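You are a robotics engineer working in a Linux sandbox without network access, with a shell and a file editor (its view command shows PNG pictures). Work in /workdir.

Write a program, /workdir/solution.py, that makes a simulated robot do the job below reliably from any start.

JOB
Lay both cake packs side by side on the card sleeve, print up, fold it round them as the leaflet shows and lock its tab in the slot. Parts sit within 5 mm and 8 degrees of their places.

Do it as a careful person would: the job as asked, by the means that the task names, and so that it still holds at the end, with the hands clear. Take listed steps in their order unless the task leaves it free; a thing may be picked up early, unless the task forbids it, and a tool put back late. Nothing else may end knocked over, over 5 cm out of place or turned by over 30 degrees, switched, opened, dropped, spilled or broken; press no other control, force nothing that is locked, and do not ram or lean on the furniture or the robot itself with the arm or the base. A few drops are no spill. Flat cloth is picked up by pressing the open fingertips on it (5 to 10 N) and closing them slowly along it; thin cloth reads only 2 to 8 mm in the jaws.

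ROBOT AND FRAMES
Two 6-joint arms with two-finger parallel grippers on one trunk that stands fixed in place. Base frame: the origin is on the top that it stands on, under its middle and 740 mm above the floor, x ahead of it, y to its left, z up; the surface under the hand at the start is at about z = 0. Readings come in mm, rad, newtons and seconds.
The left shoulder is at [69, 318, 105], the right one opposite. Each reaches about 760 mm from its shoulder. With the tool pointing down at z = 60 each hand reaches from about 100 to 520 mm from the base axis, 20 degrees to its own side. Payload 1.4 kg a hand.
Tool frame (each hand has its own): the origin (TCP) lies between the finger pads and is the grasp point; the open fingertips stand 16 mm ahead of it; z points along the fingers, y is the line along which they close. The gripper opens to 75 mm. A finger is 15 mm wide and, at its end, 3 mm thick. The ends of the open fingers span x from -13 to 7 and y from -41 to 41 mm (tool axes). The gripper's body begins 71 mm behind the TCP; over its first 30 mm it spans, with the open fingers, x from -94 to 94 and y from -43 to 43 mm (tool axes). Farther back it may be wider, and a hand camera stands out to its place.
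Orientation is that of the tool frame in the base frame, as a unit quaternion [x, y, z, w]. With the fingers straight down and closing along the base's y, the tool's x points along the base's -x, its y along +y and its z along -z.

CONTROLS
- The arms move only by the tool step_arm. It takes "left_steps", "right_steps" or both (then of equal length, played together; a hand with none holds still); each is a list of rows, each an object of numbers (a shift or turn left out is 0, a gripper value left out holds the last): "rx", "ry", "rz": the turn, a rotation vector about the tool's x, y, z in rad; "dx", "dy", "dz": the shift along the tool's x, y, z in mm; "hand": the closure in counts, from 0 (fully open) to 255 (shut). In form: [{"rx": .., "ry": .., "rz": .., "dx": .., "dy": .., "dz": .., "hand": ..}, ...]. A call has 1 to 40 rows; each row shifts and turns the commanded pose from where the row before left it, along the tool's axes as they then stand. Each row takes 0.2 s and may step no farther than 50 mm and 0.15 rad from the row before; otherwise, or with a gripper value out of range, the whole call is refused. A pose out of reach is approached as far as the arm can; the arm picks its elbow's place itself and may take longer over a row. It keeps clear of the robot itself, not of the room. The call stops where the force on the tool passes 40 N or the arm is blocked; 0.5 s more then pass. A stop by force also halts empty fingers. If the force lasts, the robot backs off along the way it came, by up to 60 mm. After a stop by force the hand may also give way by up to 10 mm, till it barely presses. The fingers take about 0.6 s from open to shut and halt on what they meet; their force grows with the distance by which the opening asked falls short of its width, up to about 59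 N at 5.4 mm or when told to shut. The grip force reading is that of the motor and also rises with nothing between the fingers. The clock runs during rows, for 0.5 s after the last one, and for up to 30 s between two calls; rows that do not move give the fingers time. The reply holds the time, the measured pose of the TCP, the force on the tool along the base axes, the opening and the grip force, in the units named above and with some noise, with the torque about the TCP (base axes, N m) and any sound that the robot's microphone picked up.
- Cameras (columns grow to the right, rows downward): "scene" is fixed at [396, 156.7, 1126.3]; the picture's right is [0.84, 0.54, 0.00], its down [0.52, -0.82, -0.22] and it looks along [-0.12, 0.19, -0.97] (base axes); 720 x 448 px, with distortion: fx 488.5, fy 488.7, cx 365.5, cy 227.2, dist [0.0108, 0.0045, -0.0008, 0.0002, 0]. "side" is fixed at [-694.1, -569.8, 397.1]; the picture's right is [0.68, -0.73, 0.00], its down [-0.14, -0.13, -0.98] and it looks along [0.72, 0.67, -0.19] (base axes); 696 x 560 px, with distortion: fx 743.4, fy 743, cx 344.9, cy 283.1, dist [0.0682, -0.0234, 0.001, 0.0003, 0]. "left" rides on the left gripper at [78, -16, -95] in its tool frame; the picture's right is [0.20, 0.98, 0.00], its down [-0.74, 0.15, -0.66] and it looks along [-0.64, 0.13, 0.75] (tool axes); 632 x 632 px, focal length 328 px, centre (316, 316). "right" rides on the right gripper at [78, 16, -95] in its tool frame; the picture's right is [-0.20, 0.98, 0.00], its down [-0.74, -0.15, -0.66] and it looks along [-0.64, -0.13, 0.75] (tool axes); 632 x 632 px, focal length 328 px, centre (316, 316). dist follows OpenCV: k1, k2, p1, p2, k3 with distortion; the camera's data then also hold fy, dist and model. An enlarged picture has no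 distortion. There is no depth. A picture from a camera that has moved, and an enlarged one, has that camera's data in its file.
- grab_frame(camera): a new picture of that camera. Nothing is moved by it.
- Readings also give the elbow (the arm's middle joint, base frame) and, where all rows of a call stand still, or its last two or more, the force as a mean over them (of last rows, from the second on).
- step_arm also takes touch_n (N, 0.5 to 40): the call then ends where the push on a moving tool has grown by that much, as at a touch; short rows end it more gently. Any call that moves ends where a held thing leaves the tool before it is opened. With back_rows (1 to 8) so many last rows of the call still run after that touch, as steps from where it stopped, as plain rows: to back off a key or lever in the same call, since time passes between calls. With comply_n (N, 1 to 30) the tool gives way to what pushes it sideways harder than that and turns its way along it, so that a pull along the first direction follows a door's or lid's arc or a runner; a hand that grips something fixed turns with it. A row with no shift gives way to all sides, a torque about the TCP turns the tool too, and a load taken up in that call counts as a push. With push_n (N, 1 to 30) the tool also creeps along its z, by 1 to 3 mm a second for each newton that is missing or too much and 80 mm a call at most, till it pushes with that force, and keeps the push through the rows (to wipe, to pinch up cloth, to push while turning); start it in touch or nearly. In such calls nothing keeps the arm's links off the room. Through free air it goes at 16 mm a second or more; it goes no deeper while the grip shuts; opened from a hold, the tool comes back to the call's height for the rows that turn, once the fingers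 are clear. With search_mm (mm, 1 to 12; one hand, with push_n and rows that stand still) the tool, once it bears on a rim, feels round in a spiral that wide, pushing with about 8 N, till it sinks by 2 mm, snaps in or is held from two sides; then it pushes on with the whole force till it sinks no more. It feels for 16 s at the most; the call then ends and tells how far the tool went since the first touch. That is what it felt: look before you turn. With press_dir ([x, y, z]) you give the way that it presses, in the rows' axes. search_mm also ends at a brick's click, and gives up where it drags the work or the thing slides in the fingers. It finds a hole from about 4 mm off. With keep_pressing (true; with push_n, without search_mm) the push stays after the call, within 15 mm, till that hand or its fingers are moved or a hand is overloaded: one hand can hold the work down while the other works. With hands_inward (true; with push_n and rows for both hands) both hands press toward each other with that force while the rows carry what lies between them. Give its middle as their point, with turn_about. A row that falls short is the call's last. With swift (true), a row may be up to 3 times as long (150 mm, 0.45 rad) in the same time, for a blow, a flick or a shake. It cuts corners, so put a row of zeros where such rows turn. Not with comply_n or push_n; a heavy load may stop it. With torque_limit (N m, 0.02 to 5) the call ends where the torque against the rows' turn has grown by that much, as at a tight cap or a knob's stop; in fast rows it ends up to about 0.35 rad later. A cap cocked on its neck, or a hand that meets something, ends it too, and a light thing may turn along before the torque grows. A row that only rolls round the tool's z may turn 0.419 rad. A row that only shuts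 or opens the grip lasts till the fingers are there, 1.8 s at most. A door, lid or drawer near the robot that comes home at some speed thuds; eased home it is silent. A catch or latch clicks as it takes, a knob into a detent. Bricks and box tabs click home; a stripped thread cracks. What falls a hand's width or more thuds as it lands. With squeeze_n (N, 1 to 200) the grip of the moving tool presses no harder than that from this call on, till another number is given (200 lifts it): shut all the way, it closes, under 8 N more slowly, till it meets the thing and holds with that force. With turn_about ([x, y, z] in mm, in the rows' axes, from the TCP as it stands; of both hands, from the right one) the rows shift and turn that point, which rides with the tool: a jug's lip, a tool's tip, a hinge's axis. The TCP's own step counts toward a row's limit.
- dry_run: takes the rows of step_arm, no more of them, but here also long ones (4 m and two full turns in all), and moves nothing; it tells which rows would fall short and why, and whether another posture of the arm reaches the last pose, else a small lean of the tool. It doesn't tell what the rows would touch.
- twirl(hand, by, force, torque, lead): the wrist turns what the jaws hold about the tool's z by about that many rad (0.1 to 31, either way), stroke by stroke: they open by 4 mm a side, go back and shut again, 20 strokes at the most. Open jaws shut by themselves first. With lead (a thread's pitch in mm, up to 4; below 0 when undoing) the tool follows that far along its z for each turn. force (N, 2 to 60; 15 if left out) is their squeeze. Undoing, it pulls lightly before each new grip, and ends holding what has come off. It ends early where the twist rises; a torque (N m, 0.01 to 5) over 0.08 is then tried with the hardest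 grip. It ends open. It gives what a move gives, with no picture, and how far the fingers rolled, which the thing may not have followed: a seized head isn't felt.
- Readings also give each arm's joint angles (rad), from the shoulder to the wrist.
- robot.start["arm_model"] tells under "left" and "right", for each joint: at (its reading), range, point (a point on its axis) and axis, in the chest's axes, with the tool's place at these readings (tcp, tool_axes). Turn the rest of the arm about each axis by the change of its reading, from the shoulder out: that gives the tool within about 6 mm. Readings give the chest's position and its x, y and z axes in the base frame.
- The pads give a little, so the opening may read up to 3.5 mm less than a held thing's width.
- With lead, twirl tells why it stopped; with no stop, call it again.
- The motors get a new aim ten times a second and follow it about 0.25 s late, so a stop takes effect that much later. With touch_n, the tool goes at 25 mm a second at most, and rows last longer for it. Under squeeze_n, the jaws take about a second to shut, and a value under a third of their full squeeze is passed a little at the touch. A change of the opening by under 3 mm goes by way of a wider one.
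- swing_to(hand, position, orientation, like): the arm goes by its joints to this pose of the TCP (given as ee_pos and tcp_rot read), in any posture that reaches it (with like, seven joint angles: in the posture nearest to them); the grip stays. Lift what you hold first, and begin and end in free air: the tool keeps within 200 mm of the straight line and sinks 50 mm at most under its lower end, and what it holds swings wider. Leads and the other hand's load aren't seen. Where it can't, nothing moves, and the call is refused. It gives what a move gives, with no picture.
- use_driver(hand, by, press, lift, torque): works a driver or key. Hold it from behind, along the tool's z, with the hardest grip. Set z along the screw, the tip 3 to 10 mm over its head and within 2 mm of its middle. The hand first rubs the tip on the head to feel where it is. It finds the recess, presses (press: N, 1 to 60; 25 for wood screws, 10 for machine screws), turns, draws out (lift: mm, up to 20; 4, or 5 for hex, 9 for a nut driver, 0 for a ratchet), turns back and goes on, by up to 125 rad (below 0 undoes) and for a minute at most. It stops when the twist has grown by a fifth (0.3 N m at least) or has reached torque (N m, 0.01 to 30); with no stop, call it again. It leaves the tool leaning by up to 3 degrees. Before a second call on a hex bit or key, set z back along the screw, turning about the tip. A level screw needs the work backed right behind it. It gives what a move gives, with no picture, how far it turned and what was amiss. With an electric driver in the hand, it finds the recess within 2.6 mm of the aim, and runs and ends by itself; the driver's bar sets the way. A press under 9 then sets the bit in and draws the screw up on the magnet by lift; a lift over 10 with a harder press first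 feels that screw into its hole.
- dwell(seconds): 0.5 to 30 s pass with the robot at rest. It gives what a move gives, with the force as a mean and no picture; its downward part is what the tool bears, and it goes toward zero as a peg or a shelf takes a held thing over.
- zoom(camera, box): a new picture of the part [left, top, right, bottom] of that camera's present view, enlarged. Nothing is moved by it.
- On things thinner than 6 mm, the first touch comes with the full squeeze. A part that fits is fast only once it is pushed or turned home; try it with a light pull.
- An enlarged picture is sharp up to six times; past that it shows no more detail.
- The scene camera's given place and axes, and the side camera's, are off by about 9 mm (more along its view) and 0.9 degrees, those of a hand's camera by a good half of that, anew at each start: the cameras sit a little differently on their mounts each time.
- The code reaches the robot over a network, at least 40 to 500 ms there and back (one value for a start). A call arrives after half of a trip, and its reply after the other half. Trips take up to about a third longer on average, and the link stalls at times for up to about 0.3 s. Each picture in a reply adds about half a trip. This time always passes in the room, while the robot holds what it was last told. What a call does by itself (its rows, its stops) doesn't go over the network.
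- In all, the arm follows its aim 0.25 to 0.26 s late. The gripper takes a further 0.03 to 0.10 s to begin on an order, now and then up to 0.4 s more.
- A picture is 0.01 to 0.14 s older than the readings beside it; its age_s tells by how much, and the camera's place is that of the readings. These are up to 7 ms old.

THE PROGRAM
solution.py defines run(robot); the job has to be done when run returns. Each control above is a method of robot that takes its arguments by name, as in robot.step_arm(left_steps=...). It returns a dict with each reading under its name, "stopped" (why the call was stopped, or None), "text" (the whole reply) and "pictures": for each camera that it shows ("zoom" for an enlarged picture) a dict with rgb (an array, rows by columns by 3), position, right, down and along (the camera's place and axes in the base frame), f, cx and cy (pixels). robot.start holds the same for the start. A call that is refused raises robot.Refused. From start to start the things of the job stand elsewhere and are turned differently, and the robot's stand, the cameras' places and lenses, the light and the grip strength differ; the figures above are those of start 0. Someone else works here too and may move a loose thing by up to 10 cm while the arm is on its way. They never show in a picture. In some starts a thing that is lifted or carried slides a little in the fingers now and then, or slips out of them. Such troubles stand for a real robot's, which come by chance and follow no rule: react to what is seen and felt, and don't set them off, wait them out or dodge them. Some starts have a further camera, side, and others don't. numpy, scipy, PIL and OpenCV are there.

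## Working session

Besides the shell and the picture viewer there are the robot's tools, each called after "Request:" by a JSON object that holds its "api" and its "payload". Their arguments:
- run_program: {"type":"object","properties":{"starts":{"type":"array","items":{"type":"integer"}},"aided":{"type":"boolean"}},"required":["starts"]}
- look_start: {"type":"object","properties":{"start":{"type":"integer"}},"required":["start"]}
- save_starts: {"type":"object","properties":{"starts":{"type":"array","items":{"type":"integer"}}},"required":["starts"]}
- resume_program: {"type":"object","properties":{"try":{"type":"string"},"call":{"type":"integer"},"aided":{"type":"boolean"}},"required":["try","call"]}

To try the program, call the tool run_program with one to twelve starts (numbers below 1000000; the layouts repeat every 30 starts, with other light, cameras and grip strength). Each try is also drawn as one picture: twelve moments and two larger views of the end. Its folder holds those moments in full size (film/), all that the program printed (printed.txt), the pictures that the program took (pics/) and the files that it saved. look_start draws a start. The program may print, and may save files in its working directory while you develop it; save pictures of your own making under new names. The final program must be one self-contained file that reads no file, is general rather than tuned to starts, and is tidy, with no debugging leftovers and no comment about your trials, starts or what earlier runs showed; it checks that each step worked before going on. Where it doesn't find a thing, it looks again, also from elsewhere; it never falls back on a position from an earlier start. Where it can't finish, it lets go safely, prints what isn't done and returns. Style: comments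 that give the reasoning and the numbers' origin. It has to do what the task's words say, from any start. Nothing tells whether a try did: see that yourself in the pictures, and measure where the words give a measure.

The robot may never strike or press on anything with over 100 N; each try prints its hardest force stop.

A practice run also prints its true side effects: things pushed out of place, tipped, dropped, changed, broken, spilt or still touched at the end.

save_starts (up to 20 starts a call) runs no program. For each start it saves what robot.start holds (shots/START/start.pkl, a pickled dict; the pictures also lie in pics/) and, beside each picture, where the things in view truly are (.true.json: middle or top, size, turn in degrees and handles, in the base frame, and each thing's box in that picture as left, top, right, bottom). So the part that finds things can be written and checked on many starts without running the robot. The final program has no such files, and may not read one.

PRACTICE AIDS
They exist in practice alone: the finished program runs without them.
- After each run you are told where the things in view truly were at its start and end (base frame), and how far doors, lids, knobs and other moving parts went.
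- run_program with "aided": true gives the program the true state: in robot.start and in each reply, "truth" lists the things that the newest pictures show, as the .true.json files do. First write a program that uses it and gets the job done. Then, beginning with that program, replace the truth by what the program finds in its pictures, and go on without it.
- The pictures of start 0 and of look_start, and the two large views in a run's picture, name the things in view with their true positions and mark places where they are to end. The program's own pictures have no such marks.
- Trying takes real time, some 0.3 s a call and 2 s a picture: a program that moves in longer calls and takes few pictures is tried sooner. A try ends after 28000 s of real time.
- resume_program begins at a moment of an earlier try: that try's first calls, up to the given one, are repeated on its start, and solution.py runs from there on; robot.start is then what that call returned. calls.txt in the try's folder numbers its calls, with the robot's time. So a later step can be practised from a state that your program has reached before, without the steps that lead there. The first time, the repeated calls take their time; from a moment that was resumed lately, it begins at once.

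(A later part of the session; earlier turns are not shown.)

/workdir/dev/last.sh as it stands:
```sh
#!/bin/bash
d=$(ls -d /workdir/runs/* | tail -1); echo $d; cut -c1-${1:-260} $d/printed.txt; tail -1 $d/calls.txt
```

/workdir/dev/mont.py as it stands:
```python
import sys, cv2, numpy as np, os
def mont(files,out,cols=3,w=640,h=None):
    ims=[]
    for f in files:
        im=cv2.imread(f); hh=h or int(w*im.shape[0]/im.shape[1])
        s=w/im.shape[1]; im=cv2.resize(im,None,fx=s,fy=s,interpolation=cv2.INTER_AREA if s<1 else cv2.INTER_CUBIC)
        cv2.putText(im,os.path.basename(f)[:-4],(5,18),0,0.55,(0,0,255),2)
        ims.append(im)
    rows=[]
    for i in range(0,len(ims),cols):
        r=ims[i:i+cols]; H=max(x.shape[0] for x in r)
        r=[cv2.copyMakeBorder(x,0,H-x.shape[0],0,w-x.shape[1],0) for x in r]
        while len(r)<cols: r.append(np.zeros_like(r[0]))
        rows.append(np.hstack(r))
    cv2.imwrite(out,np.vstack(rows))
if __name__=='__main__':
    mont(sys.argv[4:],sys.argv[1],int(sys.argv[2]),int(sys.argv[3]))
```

```bash
/workdir/dev/last.sh | sed -n '1,12p;$p'
```

```text
/workdir/runs/023_start29
 t 211.1 w 1.1 lag [-0.1  0.1 -0.1] sleeve [383.0, 517.0, 1.0] 131.0 t0 tip [ 70.6   2.  149.7] F [-0.3 -0.7 -0.5] top=34.3 tab=73.3 sid=51.4 P[29, -5, 22]90/0 P[-21, 0, 22]89/0 []
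(60, 42, 58) t 213.4 w 1.1 lag [-2.1  0.6 -1.4] [384.0, 518.0, 1.0] 132.0 t0 B[ 39.2   1.6 149.9] A[ 39.5   1.6 150.9] F [0.9 0.8 1.6] top=41.7 tab=61.1 sid=58.0 P[28, -5, 22]90/0 P[-22, 1, 22]89/0 []
(68, 50, 42) t 215.5 w 1.1 lag [-1.8  0.4 -0.6] [384.0, 518.0, 1.0] 131.0 t0 B[  5.3   2.3 143.1] A[  5.7   2.3 144.1] F [ 0.9  1.2 -0.6] top=52.0 tab=44.1 sid=64.3 P[28, -4, 22]90/0 P[-23, 0, 22]90/0 []
(75, 55, 30) t 217.4 w 1.1 lag [-2.1  1.1 -0. ] [385.0, 518.0, 1.0] 131.0 t0 B[-16.8   2.8 132.9] A[-16.4   2.8 133.9] F [ 3.   0.7 -0.5] top=58.0 tab=33.0 sid=69.8 P[28, -4, 22]90/0 P[-22, 1, 22]90/0 []
(77, 58, 35) t 218.8 w 29.9 lag [-1.2  1.   2. ] [385.0, 518.0, 1.0] 131.0 t0 B[-41.4   1.8  99.7] A[-26.8   2.4 125.7] F [ 0.3  0.7 -0.3] top=62.9 tab=49.4 sid=67.4 P[28, -4, 22]90/0 P[-22, 1, 22]90/0 []
(80, 65, 42) t 220.7 w 50.0 lag [ 1.6  1.4 -1.5] [385.0, 518.0, 1.0] 131.0 t0 B[-80.4  -0.5  68.6] A[-42.8  -0.1 101.5] F [ 0.2 -0.1  0.2] top=76.6 tab=48.8 sid=67.6 P[28, -4, 22]90/0 P[-22, 1, 22]90/0 []
(85, 75, 45) t 222.8 w 50.0 lag [ 1.6 -0.9 -0. ] [385.0, 518.0, 1.0] 131.0 t0 B[-105.4    1.1   53.4] A[-58.8   1.3  71.4] F [-1.2 -1.4  1.2] top=90.6 tab=48.7 sid=66.4 P[28, -4, 22]90/0 P[-22, 1, 22]90/0 []
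(90, 85, 45) t 224.9 w 50.0 lag [ 1.2  1.2 -0.9] [385.0, 518.0, 1.0] 131.0 t0 B[-113.3    0.2   32.9] A[-63.5   0.4  37.8] F [-1.8 -1.9  0.8] top=99.1 tab=47.4 sid=56.6 P[29, -5, 22]90/0 P[-22, 1, 22]90/0 []
(92, 92, 45) t 226.6 w 50.0 lag [0.9 0.7 0.2] [385.0, 518.0, 1.0] 131.0 t0 B[-112.4    0.5   14.5] A[-62.6   0.8  19.4] F [-1.  -0.3  1.3] top=50.8 tab=39.3 sid=31.9 P[29, -5, 22]90/0 P[-22, 1, 22]90/0 []
(92, 92, 55) t 227.7 w 50.0 lag [ 0.3  1.1 -0.1] [385.0, 518.0, 1.0] 131.0 t0 B[-108.4    0.9   11.8] A[-58.6   1.2  16.5] F [-0.3 -0.5  1.7] top=50.8 tab=39.3 sid=31.9 P[29, -5, 22]90/0 P[-22, 1, 22]90/0 []
(92, 92, 55) t 229.6 w 0.0 lag [ 2.5  0.1 -1.2] [385.0, 518.0, 1.0] 131.0 t0 B[-60.8   0.   15.2] A[-60.8   0.   15.2] F [ 0.4  2.2 -0.4] top=50.8 tab=39.3 sid=31.9 P[29, -5, 22]90/0 P[-22, 1, 22]90/0 []
152 244.4 s step_arm
```

```bash
cd /workdir; ls; ls dev; ls runs | tail -8; cat dev/lib0.py; cat dev/lib1.py
```

```text
dev
pics
runs
shots
solution.py
start0
view
cal1.py
cal2.py
cal3.py
cal4.py
cal_006_start29.pkl
e1.py
e10.py
e11.py
e12.py
e13.py
e14.py
e15.py
e2.py
e3.py
e4.py
e5.py
e6.py
e7.py
e8.py
e9.py
kin.py
kin0.py
last.sh
lib0.py
lib1.py
mont.py
ortho.py
ov_arm.py
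overview.py
p1.py
p2.py
poses_006_start29.pkl
t.py
vis0.py
016_start29
017_start29
018_start29
019_start29
020_start29
021_start29
022_start29
023_start29
import time, pickle
import numpy as np, cv2
from scipy.spatial.transform import Rotation as Rot
np.set_printoptions(precision=2,suppress=True,linewidth=170)
def rv(v): return Rot.from_rotvec(v).as_matrix()
def logR(R): return Rot.from_matrix(R).as_rotvec()
def down(yaw):
    "tool down, tool -x pointing along yaw"
    c,s=np.cos(yaw),np.sin(yaw)
    return np.array([[-c,-s,0],[-s,c,0],[0,0,-1.]])
class Arm:
    def __init__(s,robot,side):
        s.robot,s.side=robot,side; s.take(robot.start); s.cp,s.cR=s.p.copy(),s.R.copy()
    def take(s,r):
        k=s.side+'_'
        s.r=r; s.p=np.array(r[k+'ee_pos']); s.R=Rot.from_quat(r[k+'tcp_rot']).as_matrix(); s.q=np.array(r[k+'joint angles'])
        s.F=np.array(r[k+'contact_force']); s.w=r[k+'grip_width']
        return r
    def rows(s,p0,R0,p1,R1,step=25,rstep=0.12,n=None):
        w=logR(R0.T@R1)
        n=n or max(1,int(np.ceil(max(np.linalg.norm(p1-p0)/step,np.linalg.norm(w)/rstep))))
        out=[]
        for i in range(n):
            d=(R0@rv(w*i/n)).T@(p1-p0)/n
            out.append(dict(zip(('dx','dy','dz','rx','ry','rz'),map(float,list(d)+list(w/n)))))
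        return out
    def send(s,rows,**kw):
        r=s.take(s.robot.step_arm(**{s.side+'_steps':rows},**kw))
        if r['stopped']: print('STOP',r['stopped'])
        return r
    def go(s,p,R=None,step=25,rstep=0.12,hand=None,**kw):
        p=np.array(p,float); R=s.cR if R is None else R
        rows=s.rows(s.cp,s.cR,p,R,step,rstep)
        if hand is not None: rows[0]['hand']=hand
        for i in range(0,len(rows),40): r=s.send(rows[i:i+40],**kw)
        s.cp,s.cR=p,R
        return r
    def show(s,tag=''):
        print(tag,'t',s.r['time_s'],'p',s.p,'err',s.p-s.cp,'rerr',np.degrees(logR(s.R@s.cR.T)),'F',s.F,'w',s.w,'q',s.q)
def Rx(a): return rv([a,0,0])
def Ry(a): return rv([0,a,0])
def Rz(a): return rv([0,0,a])
LO=np.array([-2.583,-1.536,0.035,-1.536,0.035,-2.059]);HI=np.array([3.019,2.059,3.054,1.536,3.107,2.059])
R0T=np.array([[0,0,1.],[0,1,0],[-1,0,0]])
def fk(q,sg):
    "q: six joints; sg=+1 left"
    R=Rz(-sg*q[0]); p=np.array([60,300.*sg,105])+R@[20,0,0]; P=[p]
    R=R@Ry(q[1]); p=p+R@[0,0,264]; P.append(p)
    R=R@Ry(q[2]-np.pi/2); p=p+R@[245,0,60]; P.append(p)
    R=R@Ry(q[3]); p=p+R@[74,0,0]; P.append(p)
    R=R@Rz(sg*(q[4]-np.pi/2))@Rx(-sg*q[5])@R0T
    return p+R@[44,0,166.3],R,P
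def ik(p,R,sg):
    W=np.asarray(p,float)-R@[44,0,166.3]-[60,300*sg,105]
    t1=np.arctan2(W[1],W[0]); Rl=Rz(-t1)@R; z=Rl[:,2]
    t5=np.arcsin(np.clip(z[1],-1,1)); ph=np.arctan2(-z[2],z[0])
    if ph<-1.5: ph+=2*np.pi
    M=(Ry(ph)@Rz(t5)).T@Rl@R0T.T; t6=np.arctan2(M[2,1],M[1,1])
    r=np.hypot(W[0],W[1])-20-74*np.cos(ph); h=W[2]+74*np.sin(ph)
    L1,L2=264,np.hypot(245,60); d=np.hypot(r,h)
    if d>L1+L2-0.5 or d<30: return None
    q2=np.arctan2(r,h)-np.arccos((L1*L1+d*d-L2*L2)/(2*L1*d))
    q3=np.pi-np.arccos((L1*L1+L2*L2-d*d)/(2*L1*L2))+np.arctan2(60,245)
    return np.array([-sg*t1,q2,q3,ph-q2-q3+np.pi/2,np.pi/2+sg*t5,-sg*t6])
def margin(p,R,sg):
    q=ik(p,R,sg)
    return -9 if q is None else min((q-LO).min(),(HI-q).min())
def project(c,P):
    P=np.atleast_2d(P)-c['position']; z=P@c['along']; x=P@c['right']/z; y=P@c['down']/z
    if 'dist' in c and c['dist'] is not None:
        k1,k2,p1,p2,k3=c['dist']; r2=x*x+y*y; g=1+r2*(k1+r2*(k2+r2*k3))
        x,y=x*g+2*p1*x*y+p2*(r2+2*x*x),y*g+p1*(r2+2*y*y)+2*p2*x*y
    return np.stack([c['f']*x+c['cx'],c.get('fy',c['f'])*y+c['cy']],1)
CAMS={}
def zoom_on(robot,cam,P,pad=10):
    c=CAMS.get(cam) or CAMS.setdefault(cam,robot.grab_frame(camera=cam)["pictures"][cam])
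    uv=project(c,P); H,W=c['rgb'].shape[:2]
    lo=np.maximum(uv.min(0)-pad,0);hi=np.minimum(uv.max(0)+pad,[W,H])
    return robot.zoom(camera=cam,box=[int(lo[0]),int(lo[1]),int(hi[0]),int(hi[1])])
def swing(a,p,R):
    r=a.robot.swing_to(hand=a.side,position=list(map(float,p)),orientation=Rot.from_matrix(R).as_quat().tolist()); a.take(r); a.cp,a.cR=np.array(p,float),R
    if r['stopped']: print('STOP swing',r['stopped'])
    return r
def box_around(p,h): return np.array([[i,j,k] for i in(-h,h) for j in(-h,h) for k in(-h,h)])+p
CAL=dict(dq=np.radians([-1.37,-0.24,-0.56,6.18,-4.67,-1.44]),shift=np.array([23.45,4.3,-7.08]),g=np.radians([0,0.05,-0.4,1.43,0.81,0]),G0=np.array([0,5.9,5.06,0.14,0.06,0]))
def axes(q):
    p,R,P=fk(q,1); y=Rz(-q[0])@[0,1,0]; ph=q[1]+q[2]+q[3]-np.pi/2
    return p,R,[np.array([60,300,0.])]+P+[P[3]],[np.array([0,0,-1.]),y,y,y,Rz(-q[0])@Ry(ph)@[0,0,1],-R[:,2]]
def grav(q):
    p,R,P,A=axes(q)
    ms=[(1.47,(P[1]+P[2])/2,1),(0.98,(P[2]+P[3])/2,2),(0.47,(P[3]+P[4])/2,3),(0.4,P[4],4),(0.65,P[4]+R[:,2]*60,5)]
    return np.array([sum(m*9.81e-3*(np.cross(c-P[j],[0,0,-1])@A[j]) for m,c,k in ms if k>=j) for j in range(6)])
def to_true(p,R):
    q=ik(p,R,1);p,R,_=fk(q+CAL['dq']+CAL['g']*(grav(q)-CAL['G0']),1);return p+CAL['shift'],R
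def to_q(p,R):
    qt=ik(np.array(p)-CAL['shift'],R,1);q=qt-CAL['dq']
    return q-CAL['g']*(grav(q)-CAL['G0'])
def to_read(p,R): return fk(to_q(p,R),1)[:2]
class TArm(Arm):
    def true(s): return to_true(s.p,s.R)
    def play(s,poses,hand=None,**kw):
        rows=[];cp,cR=s.cp,s.cR;cmds=[]
        for p,R in poses:
            q=to_q(p,R)
            if min((q-LO).min(),(HI-q).min())<0.01: print('LIMIT',q,p)
            p,R=fk(q,1)[:2];rows+=s.rows(cp,cR,p,R,48,0.145);cp,cR=p,R
        if hand is not None: rows[0]['hand']=hand
        for i in range(0,len(rows),40):
            r=s.send(rows[i:i+40],**kw)
            if r['stopped']: s.cp,s.cR=s.p.copy(),s.R.copy();return r
        s.cp,s.cR=cp,cR
        if 'push_n' in kw: s.cp,s.cR=s.p.copy(),s.R.copy()
        return r
    def line(s,p,R=None,step=20,rstep=0.12,**kw):
        p0,R0=to_true(s.cp,s.cR);p=np.array(p,float);R=R0 if R is None else R;w=logR(R0.T@R)
        n=max(1,int(np.ceil(max(np.linalg.norm(p-p0)/step,np.linalg.norm(w)/rstep))))
        return s.play([(p0+(p-p0)*k/n,R0@rv(w*k/n)) for k in range(1,n+1)],**kw)
    def joint(s,p,R,**kw):
        q0=ik(s.cp,s.cR,1);q1=to_q(p,R);n=int(np.abs(q1-q0).max()/0.1)+1
        return s.play([to_true(*fk(q0+(q1-q0)*k/n,1)[:2]) for k in range(1,n+1)],**kw)
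    def tell(s,tag=''):
        p,R=s.true();T=s.r.get('truth') or []
        sl=[t for t in T if t['name']=='card sleeve'];out=''
        if sl:
            sl=sl[0];Rs=Rz(np.radians(sl['yaw']));s.S=(np.r_[sl['centre'][:2],0.],Rs);loc=lambda P:Rs.T@(P-s.S[0])
            out=f"sleeve {sl['centre']} {sl['yaw']} t{sl['tilt']} tip {loc(p+R@[0,0,16]).round(1)} F {(Rs.T@s.F).round(1)} "
            out+=' '.join(f"{t['name'][12:15]}={t['now']}" for t in sorted(T,key=lambda t:t['name'],reverse=True) if 'now' in t)
            out+=' '+' '.join(f"P{loc(np.array(t['centre'])).round().astype(int).tolist()}{(t['yaw']-sl['yaw'])%180:.0f}/{t['tilt']}" for t in T if t['name']=='cake pack')
        print(tag,'t',s.r['time_s'],'w',s.w,'lag',(s.p-s.cp).round(1),out,[l for l in s.r['text'].split('\n') if not l.startswith(('left','right','chest','time'))])
def thing(r,name): return [t for t in r['truth'] if t['name']==name]
def best_R(p,yaw):
    c=[(-margin(*to_read(p,down(y)),1),y) for y in(yaw,yaw+np.pi)];return down(min(c)[1])
def lean_pose(a,x,z,lean,y=0,yaw=90,fy=0):
    "tip at (x,y,z) in the sleeve frame S0; lean>0: body toward +x; fy: offset of the tip along sleeve x from the middle"
    S,Rs=a.S0;R=Rs@Ry(np.radians(lean))@down(np.radians(yaw));ex=Rs@Ry(np.radians(lean))@[1,0,0]
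    return S+Rs@[x,y,z]-R@[0,0,16]-ex*fy,R
def chain(t1,t2,t3,d=28):
    "point d along the tab wall from its hinge, and the wall's angle"
    p=np.array([60.5,1.]);A=0
    for L,t in ((43.6,t1),(106.9,t2),(d,t3)):
        A+=t;p=p+L*np.array([np.cos(np.radians(A)),np.sin(np.radians(A))])
    return p[0],p[1],90-A
def ppose(a,x,z,al,psi=45,fy=0,y=0,cam=1):
    rad=np.radians;t=np.array([np.cos(rad(al)),0,np.sin(rad(al))]);n=np.array([t[2],0,-t[0]])
    zt=-t;xt=np.array([0,cam,0.]);R=np.stack([xt,np.cross(zt,xt),zt],1)@Ry(-rad(psi))
    S,Rs=a.S0
    return S+Rs@(np.array([x,y,z])-R[:,2]*16-n*fy),Rs@R
def ch(t1,t2,t3,d=26):
    x,z,l=chain(t1,t2,t3,d);return x,z,90-l
def look(robot,a,cam='side'):
    S,Rs=a.S;return zoom_on(robot,cam,np.array([S+Rs@[x,y,z] for x in(-120,200) for y in(-70,70) for z in (0,200)]))
def glide(a,w0,w1,step=6,astep=6,**kw):
    "w: x,z,alpha,width,psi,side(+1 outer tip, -1 inner tip),y"
    w0,w1=np.array(w0,float),np.array(w1,float);d=np.abs(w1-w0)
    n=int(np.ceil(max(np.hypot(d[0],d[1])/step,d[2]/astep,d[4]/astep,d[3]/10,1)))
    rows=[];cp,cR=a.cp,a.cR;last=w0[3]
    for k in range(1,n+1):
        x,z,al,w,psi,sd,y=w0+(w1-w0)*k/n
        q=to_q(*ppose(a,x,z,al,psi,fy=sd*max(w,0)/2,y=y))
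        if min((q-LO).min(),(HI-q).min())<0.01: print('LIMIT',q)
        p,R=fk(q,1)[:2];r=a.rows(cp,cR,p,R,48,0.145);cp,cR=p,R
        if abs(w-last)>3.2 or (k==n and w!=last): r[0]['hand']=int(np.clip(255-w*3.4,0,255));last=w
        rows+=r
    r=a.send(rows,**kw);a.cp,a.cR=cp,cR
    return w1
def tips(a):
    p,R=a.true();S,Rs=a.S;o=sorted([Rs.T@(p+R@[0,s*a.w/2,16]-S) for s in(-1,1)],key=lambda v:v[0]+0.3*v[2])
    return f"B{o[0].round(1)} A{o[1].round(1)}"
def tell2(a,tag=''):
    import io,contextlib
    f=io.StringIO()
    with contextlib.redirect_stdout(f): a.tell(tag)
    s=f.getvalue();i=s.index('tip');j=s.index(' F ')
    print(s[:i].replace('sleeve ','')+tips(a)+s[j:],end='')
```

```bash
cd /workdir; cat dev/e14.py; echo ------; cat dev/e15.py; echo -----; cat dev/kin.py; cat dev/last.sh
```

```text
def run(robot):
    a=TArm(robot,'left');a.send([{'hand':175},{},{}]);a.tell();a.S0=a.S;w=a.w
    a.joint(*ppose(a,275,50,42,fy=w/2));a.tell('over')
    a.line(*ppose(a,270,4,42,fy=w/2),step=10);a.tell('down')
    a.line(*ppose(a,234,4,42,fy=w/2),step=10);a.tell('in');robot.grab_frame(camera='left')
    a.line(*ppose(a,*ch(1,1,40,24)),hand=255,step=3,squeeze_n=200);a.send([{},{}]);a.tell('pinch');robot.grab_frame(camera='left')
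    for t in range(10,56,5):
        a.line(*ppose(a,*ch(t,t,t+25,24)),step=8);a.tell(t)
        if t in(30,50): look(robot,a);robot.grab_frame(camera='left')
------
def run(robot):
    a=TArm(robot,'left');a.send([{}]);a.tell();a.S0=a.S
    w=(*ch(51,34,75,24),0,45,1,0)
    for t in [(60,42,58),(68,50,42),(75,55,30)]:
        w=glide(a,w,(*ch(*t,24),0,45,1,0));tell2(a,t)
    for t,al,wd in [((77,58,35),150,30),((80,65,42),130,50),((85,75,45),110,50),((90,85,45),95,50),((92,92,45),95,50),((92,92,55),95,50),((92,92,55),100,0),((92,92,60),120,0)]:
        w=glide(a,w,(*ch(*t,24)[:2],al,wd,45,1,0));tell2(a,t)
    look(robot,a);robot.grab_frame(camera='left')
    for t,d in [(70,27),(80,30),(90,33),(100,36),(110,39)]:
        w=glide(a,w,(*ch(92,92,t,d)[:2],120,0,45,1,0),step=3);tell2(a,t)
    look(robot,a);robot.grab_frame(camera='left')
    w=glide(a,w,(-90,40,120,0,45,1,0));tell2(a,'off')
-----
import numpy as np
from scipy.spatial.transform import Rotation
rad = np.radians
def turn(axis, angle):
    """Rotation matrices about a base axis (0, 1, 2) for any array of angles."""
    angle = np.asarray(angle, float)
    c, s = np.cos(angle), np.sin(angle)
    R = np.zeros(angle.shape + (3, 3))
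    i, j = (axis + 1) % 3, (axis + 2) % 3
    R[..., axis, axis] = 1
    R[..., i, i] = R[..., j, j] = c
    R[..., i, j], R[..., j, i] = -s, s
    return R
def apply(R, v):
    return np.einsum('...ij,...j->...i', R, np.asarray(v, float))
Q_LOW = np.array([-2.583, -1.536, 0.035, -1.536, 0.035, -2.059])
Q_HIGH = np.array([3.019, 2.059, 3.054, 1.536, 3.107, 2.059])
WRIST_TO_TOOL = np.array([[0, 0, 1.], [0, 1, 0], [-1, 0, 0]])
TCP = np.array([44, 0, 166.3])
def links(q, side):
    q = np.asarray(q, float)
    R = turn(2, -side * q[..., 0])
    p = np.array([60, 300. * side, 105]) + apply(R, [20, 0, 0])
    out = []
    for angle, step in ((q[..., 1], [0, 0, 264]), (q[..., 2] - np.pi / 2, [245, 0, 60]), (q[..., 3], [74, 0, 0])):
        R = R @ turn(1, angle)
        out.append((p, R))
        p = p + apply(R, step)
    R = R @ turn(2, side * (q[..., 4] - np.pi / 2)) @ turn(0, -side * q[..., 5]) @ WRIST_TO_TOOL
    return out + [(p + apply(R, TCP), R)]
def joints_for(p, R, side):
    W = p - apply(R, TCP) - [60, 300 * side, 105]
    swing = np.arctan2(W[..., 1], W[..., 0])
    R = turn(2, -swing) @ R
    z = R[..., 2]
    yaw = np.arcsin(np.clip(z[..., 1], -1, 1))
    pitch = (np.arctan2(-z[..., 2], z[..., 0]) + 1.5) % (2 * np.pi) - 1.5
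    M = np.swapaxes(turn(1, pitch) @ turn(2, yaw), -1, -2) @ R @ WRIST_TO_TOOL.T
    roll = np.arctan2(M[..., 2, 1], M[..., 1, 1])
    r = np.hypot(W[..., 0], W[..., 1]) - 20 - 74 * np.cos(pitch)
    h = W[..., 2] + 74 * np.sin(pitch)
    upper, fore, d = 264, np.hypot(245, 60), np.hypot(r, h)
    with np.errstate(invalid='ignore'):
        q2 = np.arctan2(r, h) - np.arccos((upper**2 + d**2 - fore**2) / (2 * upper * d))
        q3 = np.pi - np.arccos((upper**2 + fore**2 - d**2) / (2 * upper * fore)) + np.arctan2(60, 245)
    return np.stack([-side * swing, q2, q3, pitch - q2 - q3 + np.pi / 2, np.pi / 2 + side * yaw, -side * roll], -1)
def slack(q):
    return np.nan_to_num(np.minimum(q - Q_LOW, Q_HIGH - q).min(-1), nan=-9)
ARM_BALLS = [np.array([[0, 0, z, 38] for z in (90, 150, 210)] + [[0, 0, 264, 58]], float),
             np.array([[x, 0, 58, 40] for x in (30, 80, 130, 180)] + [[245, 0, 60, 46]], float),
             np.array([[74, 0, 30, 40], [74, 0, 65, 40], [74, 0, 0, 36]], float)]
def hand_balls(width, side):
    b = [[-44, 0, -135, 34], [-44, 0, -100, 34], [78, -16 * side, -105, 20], [35, -8 * side, -112, 12]]
    for s in (-1, 1):
        w = width / 2
        b += [[x, s * (w + y), z, r] for x, y, z, r in ((-4, 1.5, 14.5, 1.5), (5, 1.5, 14.5, 1.5), (-17, 3.5, -1, 3.5), (3, 3.5, -1, 3.5), (-44, 6, -30, 6), (0, 8, -25, 8), (-84, 8, -48, 8), (-4, 14, -52, 14), (-44, 14, -56, 14), (-80, 14, -60, 14))]
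        b += [[x, s * 31, -68, 12] for x in (-80, -44, -5)]
    return np.array(b, float)
def balls(q, side, width):
    out, radii = [], []
    for (p, R), b in zip(links(q, side), ARM_BALLS + [hand_balls(width, side)]):
        out.append(p[..., None, :] + b[:, :3] @ np.swapaxes(R, -1, -2))
        radii.append(b[:, 3])
    return np.concatenate(out, -2), np.concatenate(radii)
def leaflet_gap(P, leaf):
    """leaf: x, y, yaw of its box"""
    L = (P - [leaf[0], leaf[1], 0]) @ turn(2, leaf[2])
    front = -L[..., 1]
    side = np.abs(L[..., 0]) - 210
    face = (front - 96) * 0.891 + L[..., 2] * 0.454
    back = -front - 97
    top = L[..., 2] - 265
    plane = np.maximum(np.maximum(face, back), top)
    return np.where((plane > 0) & (side > 0), np.hypot(plane, side), np.maximum(plane, side))
#!/bin/bash
d=$(ls -d /workdir/runs/* | tail -1); echo $d; cut -c1-${1:-260} $d/printed.txt; tail -1 $d/calls.txt
```

```bash
cd /workdir; cat runs/022_start29/printed.txt | cut -c1-260; echo; cat runs/023_start29/printed.txt | cut -c1-260; tail -30 runs/023_start29/calls.txt; ls runs/023_start29/pics runs/022_start29/pics
```

```text
 t 182.8 w 24.1 lag [ 0.2 -0.2  1.2] sleeve [382.0, 515.0, 1.0] 131.0 t0 tip [230.3  55.8  72.1] F [0.3 0.7 0. ] top=-0.1 tab=19.1 sid=0.1 P[31, -4, 22]90/0 P[-21, 1, 22]90/0 []
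over t 186.5 w 24.1 lag [-2.2  1.   5.4] sleeve [382.0, 515.0, 1.0] 131.0 t0 tip [269.2   0.8  64.7] F [ 3.2 -1.6 -0.7] top=-0.1 tab=19.1 sid=0.1 P[31, -4, 22]90/0 P[-21, 1, 22]90/0 []
down t 188.4 w 24.1 lag [-3.   3.6  5. ] sleeve [382.0, 515.0, 1.0] 131.0 t0 tip [266.7  -0.2  18.1] F [ 0.1 -0.9  0.4] top=-0.1 tab=19.1 sid=0.1 P[31, -4, 22]90/0 P[-21, 1, 22]90/0 []
in t 190.3 w 24.1 lag [-3.4  4.1  1.3] sleeve [382.0, 514.0, 1.0] 131.0 t0 tip [232.1  -0.9  14.5] F [-2.   0.8  0.4] top=0.2 tab=21.3 sid=0.1 P[30, -5, 22]90/0 P[-21, 1, 22]90/0 []
pinch t 193.8 w 1.1 lag [-0.9  1.6 -1.3] sleeve [380.0, 515.0, 1.0] 131.0 t0 tip [229.4  -1.9  20.4] F [ 0.3 -0.1 -0.8] top=1.7 tab=39.2 sid=0.1 P[27, -5, 22]90/0 P[-22, 1, 22]90/0 []
10 t 196.6 w 1.1 lag [-1.6  1.3  0.6] sleeve [380.0, 515.0, 1.0] 131.0 t0 tip [218.3  -1.3  65.8] F [ 0.7 -0.4 -0.3] top=9.0 tab=34.3 sid=10.4 P[29, -5, 22]90/0 P[-22, 1, 22]90/0 []
15 t 198.3 w 1.1 lag [-1.9  0.8 -0.2] sleeve [380.0, 515.0, 1.0] 131.0 t0 tip [203.7  -0.7  88.8] F [ 1.6 -1.  -0.5] top=13.1 tab=39.8 sid=15.4 P[29, -5, 22]90/0 P[-21, 0, 22]90/0 []
20 t 200.0 w 1.1 lag [-2.4  1.8  1. ] sleeve [380.0, 516.0, 1.0] 131.0 t0 tip [185.8  -0.3 110.1] F [ 0.3 -1.  -0.5] top=15.2 tab=45.6 sid=22.7 P[28, -6, 22]90/0 P[-22, 1, 22]89/0 []
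25 t 201.7 w 1.1 lag [-3.   1.   0.6] sleeve [380.0, 516.0, 1.0] 131.0 t0 tip [164.5   0.9 125.9] F [ 1.5 -0.5  0.7] top=20.3 tab=51.3 sid=27.2 P[28, -6, 22]90/0 P[-22, 1, 22]89/0 []
30 t 203.4 w 1.1 lag [-3.5  2.4 -0.1] sleeve [381.0, 516.0, 1.0] 131.0 t0 tip [143.6   1.2 137. ] F [ 0.7  1.  -1. ] top=27.2 tab=56.6 sid=30.2 P[29, -5, 22]90/0 P[-21, 0, 22]90/0 []
35 t 206.7 w 1.1 lag [-1.4  1.3  2.6] sleeve [382.0, 517.0, 1.0] 131.0 t0 tip [117.3   1.8 147.3] F [ 0.4 -0.1  0.4] top=30.2 tab=60.9 sid=37.9 P[29, -5, 22]90/0 P[-22, 1, 22]89/0 []
40 t 208.4 w 1.1 lag [-1.2  2.   3.2] sleeve [383.0, 517.0, 1.0] 131.0 t0 tip [ 94.    1.9 151.1] F [0.7 1.  1.8] top=32.0 tab=67.2 sid=44.9 P[29, -5, 22]90/0 P[-21, 0, 22]90/0 []
45 t 210.1 w 1.1 lag [-1.6  2.2  3.2] sleeve [383.0, 517.0, 1.0] 131.0 t0 tip [ 70.3   2.  149.8] F [-0.6 -0.8  1.2] top=34.3 tab=73.3 sid=51.3 P[29, -5, 22]90/0 P[-21, 0, 22]89/0 []
50 t 211.7 w 1.1 lag [-0.9  2.8  2.2] sleeve [384.0, 519.0, 1.0] 131.0 t0 tip [ 47.    3.2 143.7] F [0.3 0.2 0.1] top=34.2 tab=80.5 sid=59.7 P[28, -4, 22]90/0 P[-22, 1, 22]90/0 []
LIMIT [-0.14  0.47  2.49 -1.78  2.98 -1.86] [359.66 523.46 134.95]
LIMIT [-0.12  0.64  2.44 -2.14  2.96 -2.16] [364.17 518.27 131.04]
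55 t 214.3 w 1.1 lag [-4.8  8.6 12.9] sleeve [384.0, 519.0, 1.0] 131.0 t1 tip [ 35.4   3.4 137.8] F [ 0.2 -0.5  0.1] top=34.7 tab=83.3 sid=63.8 P[28, -4, 22]90/1 P[-22, 1, 22]90/1 []

 t 211.1 w 1.1 lag [-0.1  0.1 -0.1] sleeve [383.0, 517.0, 1.0] 131.0 t0 tip [ 70.6   2.  149.7] F [-0.3 -0.7 -0.5] top=34.3 tab=73.3 sid=51.4 P[29, -5, 22]90/0 P[-21, 0, 22]89/0 []
(60, 42, 58) t 213.4 w 1.1 lag [-2.1  0.6 -1.4] [384.0, 518.0, 1.0] 132.0 t0 B[ 39.2   1.6 149.9] A[ 39.5   1.6 150.9] F [0.9 0.8 1.6] top=41.7 tab=61.1 sid=58.0 P[28, -5, 22]90/0 P[-22, 1, 22]89/0 []
(68, 50, 42) t 215.5 w 1.1 lag [-1.8  0.4 -0.6] [384.0, 518.0, 1.0] 131.0 t0 B[  5.3   2.3 143.1] A[  5.7   2.3 144.1] F [ 0.9  1.2 -0.6] top=52.0 tab=44.1 sid=64.3 P[28, -4, 22]90/0 P[-23, 0, 22]90/0 []
(75, 55, 30) t 217.4 w 1.1 lag [-2.1  1.1 -0. ] [385.0, 518.0, 1.0] 131.0 t0 B[-16.8   2.8 132.9] A[-16.4   2.8 133.9] F [ 3.   0.7 -0.5] top=58.0 tab=33.0 sid=69.8 P[28, -4, 22]90/0 P[-22, 1, 22]90/0 []
(77, 58, 35) t 218.8 w 29.9 lag [-1.2  1.   2. ] [385.0, 518.0, 1.0] 131.0 t0 B[-41.4   1.8  99.7] A[-26.8   2.4 125.7] F [ 0.3  0.7 -0.3] top=62.9 tab=49.4 sid=67.4 P[28, -4, 22]90/0 P[-22, 1, 22]90/0 []
(80, 65, 42) t 220.7 w 50.0 lag [ 1.6  1.4 -1.5] [385.0, 518.0, 1.0] 131.0 t0 B[-80.4  -0.5  68.6] A[-42.8  -0.1 101.5] F [ 0.2 -0.1  0.2] top=76.6 tab=48.8 sid=67.6 P[28, -4, 22]90/0 P[-22, 1, 22]90/0 []
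(85, 75, 45) t 222.8 w 50.0 lag [ 1.6 -0.9 -0. ] [385.0, 518.0, 1.0] 131.0 t0 B[-105.4    1.1   53.4] A[-58.8   1.3  71.4] F [-1.2 -1.4  1.2] top=90.6 tab=48.7 sid=66.4 P[28, -4, 22]90/0 P[-22, 1, 22]90/0 []
(90, 85, 45) t 224.9 w 50.0 lag [ 1.2  1.2 -0.9] [385.0, 518.0, 1.0] 131.0 t0 B[-113.3    0.2   32.9] A[-63.5   0.4  37.8] F [-1.8 -1.9  0.8] top=99.1 tab=47.4 sid=56.6 P[29, -5, 22]90/0 P[-22, 1, 22]90/0 []
(92, 92, 45) t 226.6 w 50.0 lag [0.9 0.7 0.2] [385.0, 518.0, 1.0] 131.0 t0 B[-112.4    0.5   14.5] A[-62.6   0.8  19.4] F [-1.  -0.3  1.3] top=50.8 tab=39.3 sid=31.9 P[29, -5, 22]90/0 P[-22, 1, 22]90/0 []
(92, 92, 55) t 227.7 w 50.0 lag [ 0.3  1.1 -0.1] [385.0, 518.0, 1.0] 131.0 t0 B[-108.4    0.9   11.8] A[-58.6   1.2  16.5] F [-0.3 -0.5  1.7] top=50.8 tab=39.3 sid=31.9 P[29, -5, 22]90/0 P[-22, 1, 22]90/0 []
(92, 92, 55) t 229.6 w 0.0 lag [ 2.5  0.1 -1.2] [385.0, 518.0, 1.0] 131.0 t0 B[-60.8   0.   15.2] A[-60.8   0.   15.2] F [ 0.4  2.2 -0.4] top=50.8 tab=39.3 sid=31.9 P[29, -5, 22]90/0 P[-22, 1, 22]90/0 []
(92, 92, 60) t 231.2 w 0.0 lag [-0.4  1.2 -1.2] [385.0, 518.0, 1.0] 131.0 t0 B[-56.3   1.6  14.3] A[-56.3   1.6  14.3] F [ 1.3  1.  -0.5] top=50.8 tab=39.3 sid=31.9 P[29, -5, 22]90/0 P[-22, 1, 22]90/0 []
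70 t 234.2 w 0.0 lag [1.3 0.9 2.1] [385.0, 518.0, 1.0] 131.0 t0 B[-54.6   0.3  13.3] A[-54.6   0.3  13.3] F [ 0.9 -0.4  0.4] top=50.8 tab=39.3 sid=31.9 P[29, -5, 22]90/0 P[-22, 1, 22]90/0 []
80 t 235.5 w 0.0 lag [1.5 0.5 2.8] [385.0, 518.0, 1.0] 131.0 t0 B[-50.7   0.3  10.2] A[-50.7   0.3  10.2] F [-0.1 -0.9  0.2] top=50.7 tab=39.3 sid=31.9 P[29, -5, 22]90/0 P[-22, 1, 22]90/0 []
90 t 237.0 w 0.0 lag [ 5.1 -0.8  3.3] [384.0, 519.0, 1.0] 132.0 t0 B[-50.2  -0.9   7.5] A[-50.2  -0.9   7.5] F [-0.6 -0.  -0.1] top=50.7 tab=39.3 sid=31.9 P[29, -6, 22]89/0 P[-21, 0, 22]89/0 []
100 t 238.4 w 0.0 lag [ 6.1 -1.1  2. ] [381.0, 523.0, 1.0] 131.0 t0 B[-49.6  -2.    4.2] A[-49.6  -2.    4.2] F [-0.4 -1.   0. ] top=50.0 tab=39.3 sid=31.7 P[29, -5, 22]90/0 P[-21, 0, 22]90/0 []
110 t 239.9 w 0.0 lag [ 5.8 -1.3  0.9] [378.0, 527.0, 1.0] 131.0 t0 B[-47.3  -1.3   2.3] A[-47.3  -1.3   2.3] F [-1.2 -0.2  1.2] top=49.5 tab=39.3 sid=31.7 P[31, -6, 22]90/0 P[-18, 0, 22]90/0 []
off t 244.4 w 0.0 lag [-0.1  1.1 -1.9] [378.0, 527.0, 1.0] 131.0 t0 B[-99.8   2.1  38.1] A[-99.8   2.1  38.1] F [ 0.5  0.3 -0.7] top=49.5 tab=39.3 sid=31.7 P[32, -5, 22]90/0 P[-18, 0, 22]90/0 []
123 203.4 s step_arm
124 203.8 s grab_frame
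125 204.3 s zoom
126 204.8 s grab_frame
127 206.7 s step_arm
128 208.4 s step_arm
129 210.1 s step_arm
130 211.1 s step_arm
131 213.4 s step_arm
132 215.5 s step_arm
133 217.4 s step_arm
134 218.8 s step_arm
135 220.7 s step_arm
136 222.8 s step_arm
137 224.9 s step_arm
138 226.6 s step_arm
139 227.7 s step_arm
140 229.6 s step_arm
141 231.2 s step_arm
142 231.6 s grab_frame
143 232.1 s zoom
144 232.7 s grab_frame
145 234.2 s step_arm
146 235.5 s step_arm
147 237.0 s step_arm
148 238.4 s step_arm
149 239.9 s step_arm
150 240.3 s zoom
151 240.9 s grab_frame
152 244.4 s step_arm
runs/022_start29/pics:
143_scene.json
143_scene.png
148_left.json
148_left.png
152_left.json
152_left.png
159_side.json
159_side.png
160_zoom.json
160_zoom.png
161_left.json
161_left.png
166_zoom.json
166_zoom.png
167_left.json
167_left.png

runs/023_start29/pics:
181_side.json
181_side.png
182_zoom.json
182_zoom.png
183_left.json
183_left.png
190_zoom.json
190_zoom.png
191_left.json
191_left.png
```

View /workdir/runs/023_start29/film.png

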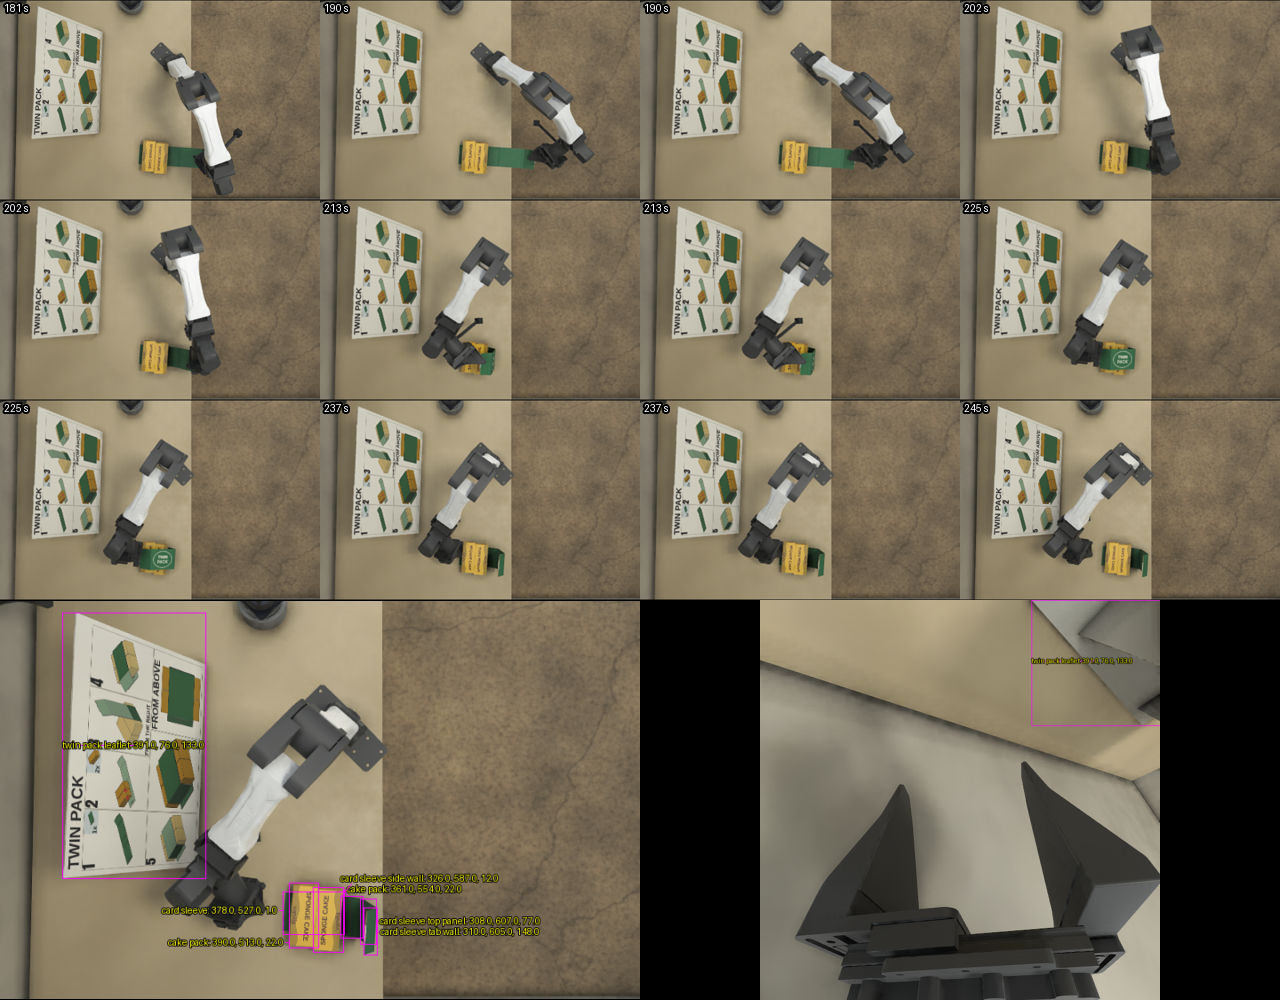

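```bash
cd /workdir; ls view pics start0/pics; python3 dev/mont.py view/a.jpg 3 500 runs/023_start29/pics/182_zoom.png runs/023_start29/pics/183_left.png runs/022_start29/pics/160_zoom.png runs/022_start29/pics/166_zoom.png runs/022_start29/pics/148_left.png runs/023_start29/pics/190_zoom.png; cat shots/29/pics/000_scene.true.json
```

```text
pics:

start0/pics:
000_left.json
000_left.png
000_right.json
000_right.png
000_scene.json
000_scene.png
000_side.json
000_side.png

view:
a.jpg
b.jpg
or0.jpg
or1.jpg
or2.jpg
ov0.jpg
ov1.jpg
ov2.jpg
t0.png
t1.png
t2.png
t3.png
t4.png
t5.png
{"time_s": 0.0, "things": [{"name": "card sleeve", "centre": [228.0, 286.0, 1.0], "size": [121.0, 80.0, 2.0], "yaw": -135.0, "tilt": 0, "foot_top_z": [0.0, 2.0], "box": [296, 169, 339, 234]}, {"name": "cake pack", "centre": [390.0, 533.0, 20.0], "size": [120.0, 50.0, 40.0], "yaw": 119.0, "tilt": 0, "foot_top_z": [0.0, 40.0], "box": [313, 336, 386, 385]}, {"name": "cake pack", "centre": [517.0, 381.0, 20.0], "size": [120.0, 50.0, 40.0], "yaw": 135.0, "tilt": 0, "foot_top_z": [0.0, 40.0], "box": [204, 335, 275, 367]}, {"name": "twin pack leaflet", "centre": [391.0, 76.0, 133.0], "size": [420.0, 193.0, 265.0], "yaw": -137.0, "tilt": 0, "foot_top_z": [0.0, 265.0], "box": [70, 13, 231, 312]}, {"name": "card sleeve side wall", "centre": [170.0, 228.0, 1.0], "moves": "turns", "axis": [-0.71, 0.7, 0.0], "pivot": [185.0, 243.0, 1.0], "now": -0.0, "shut_open": [90.0, 0.0], "box": [296, 145, 339, 169]}]}
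```

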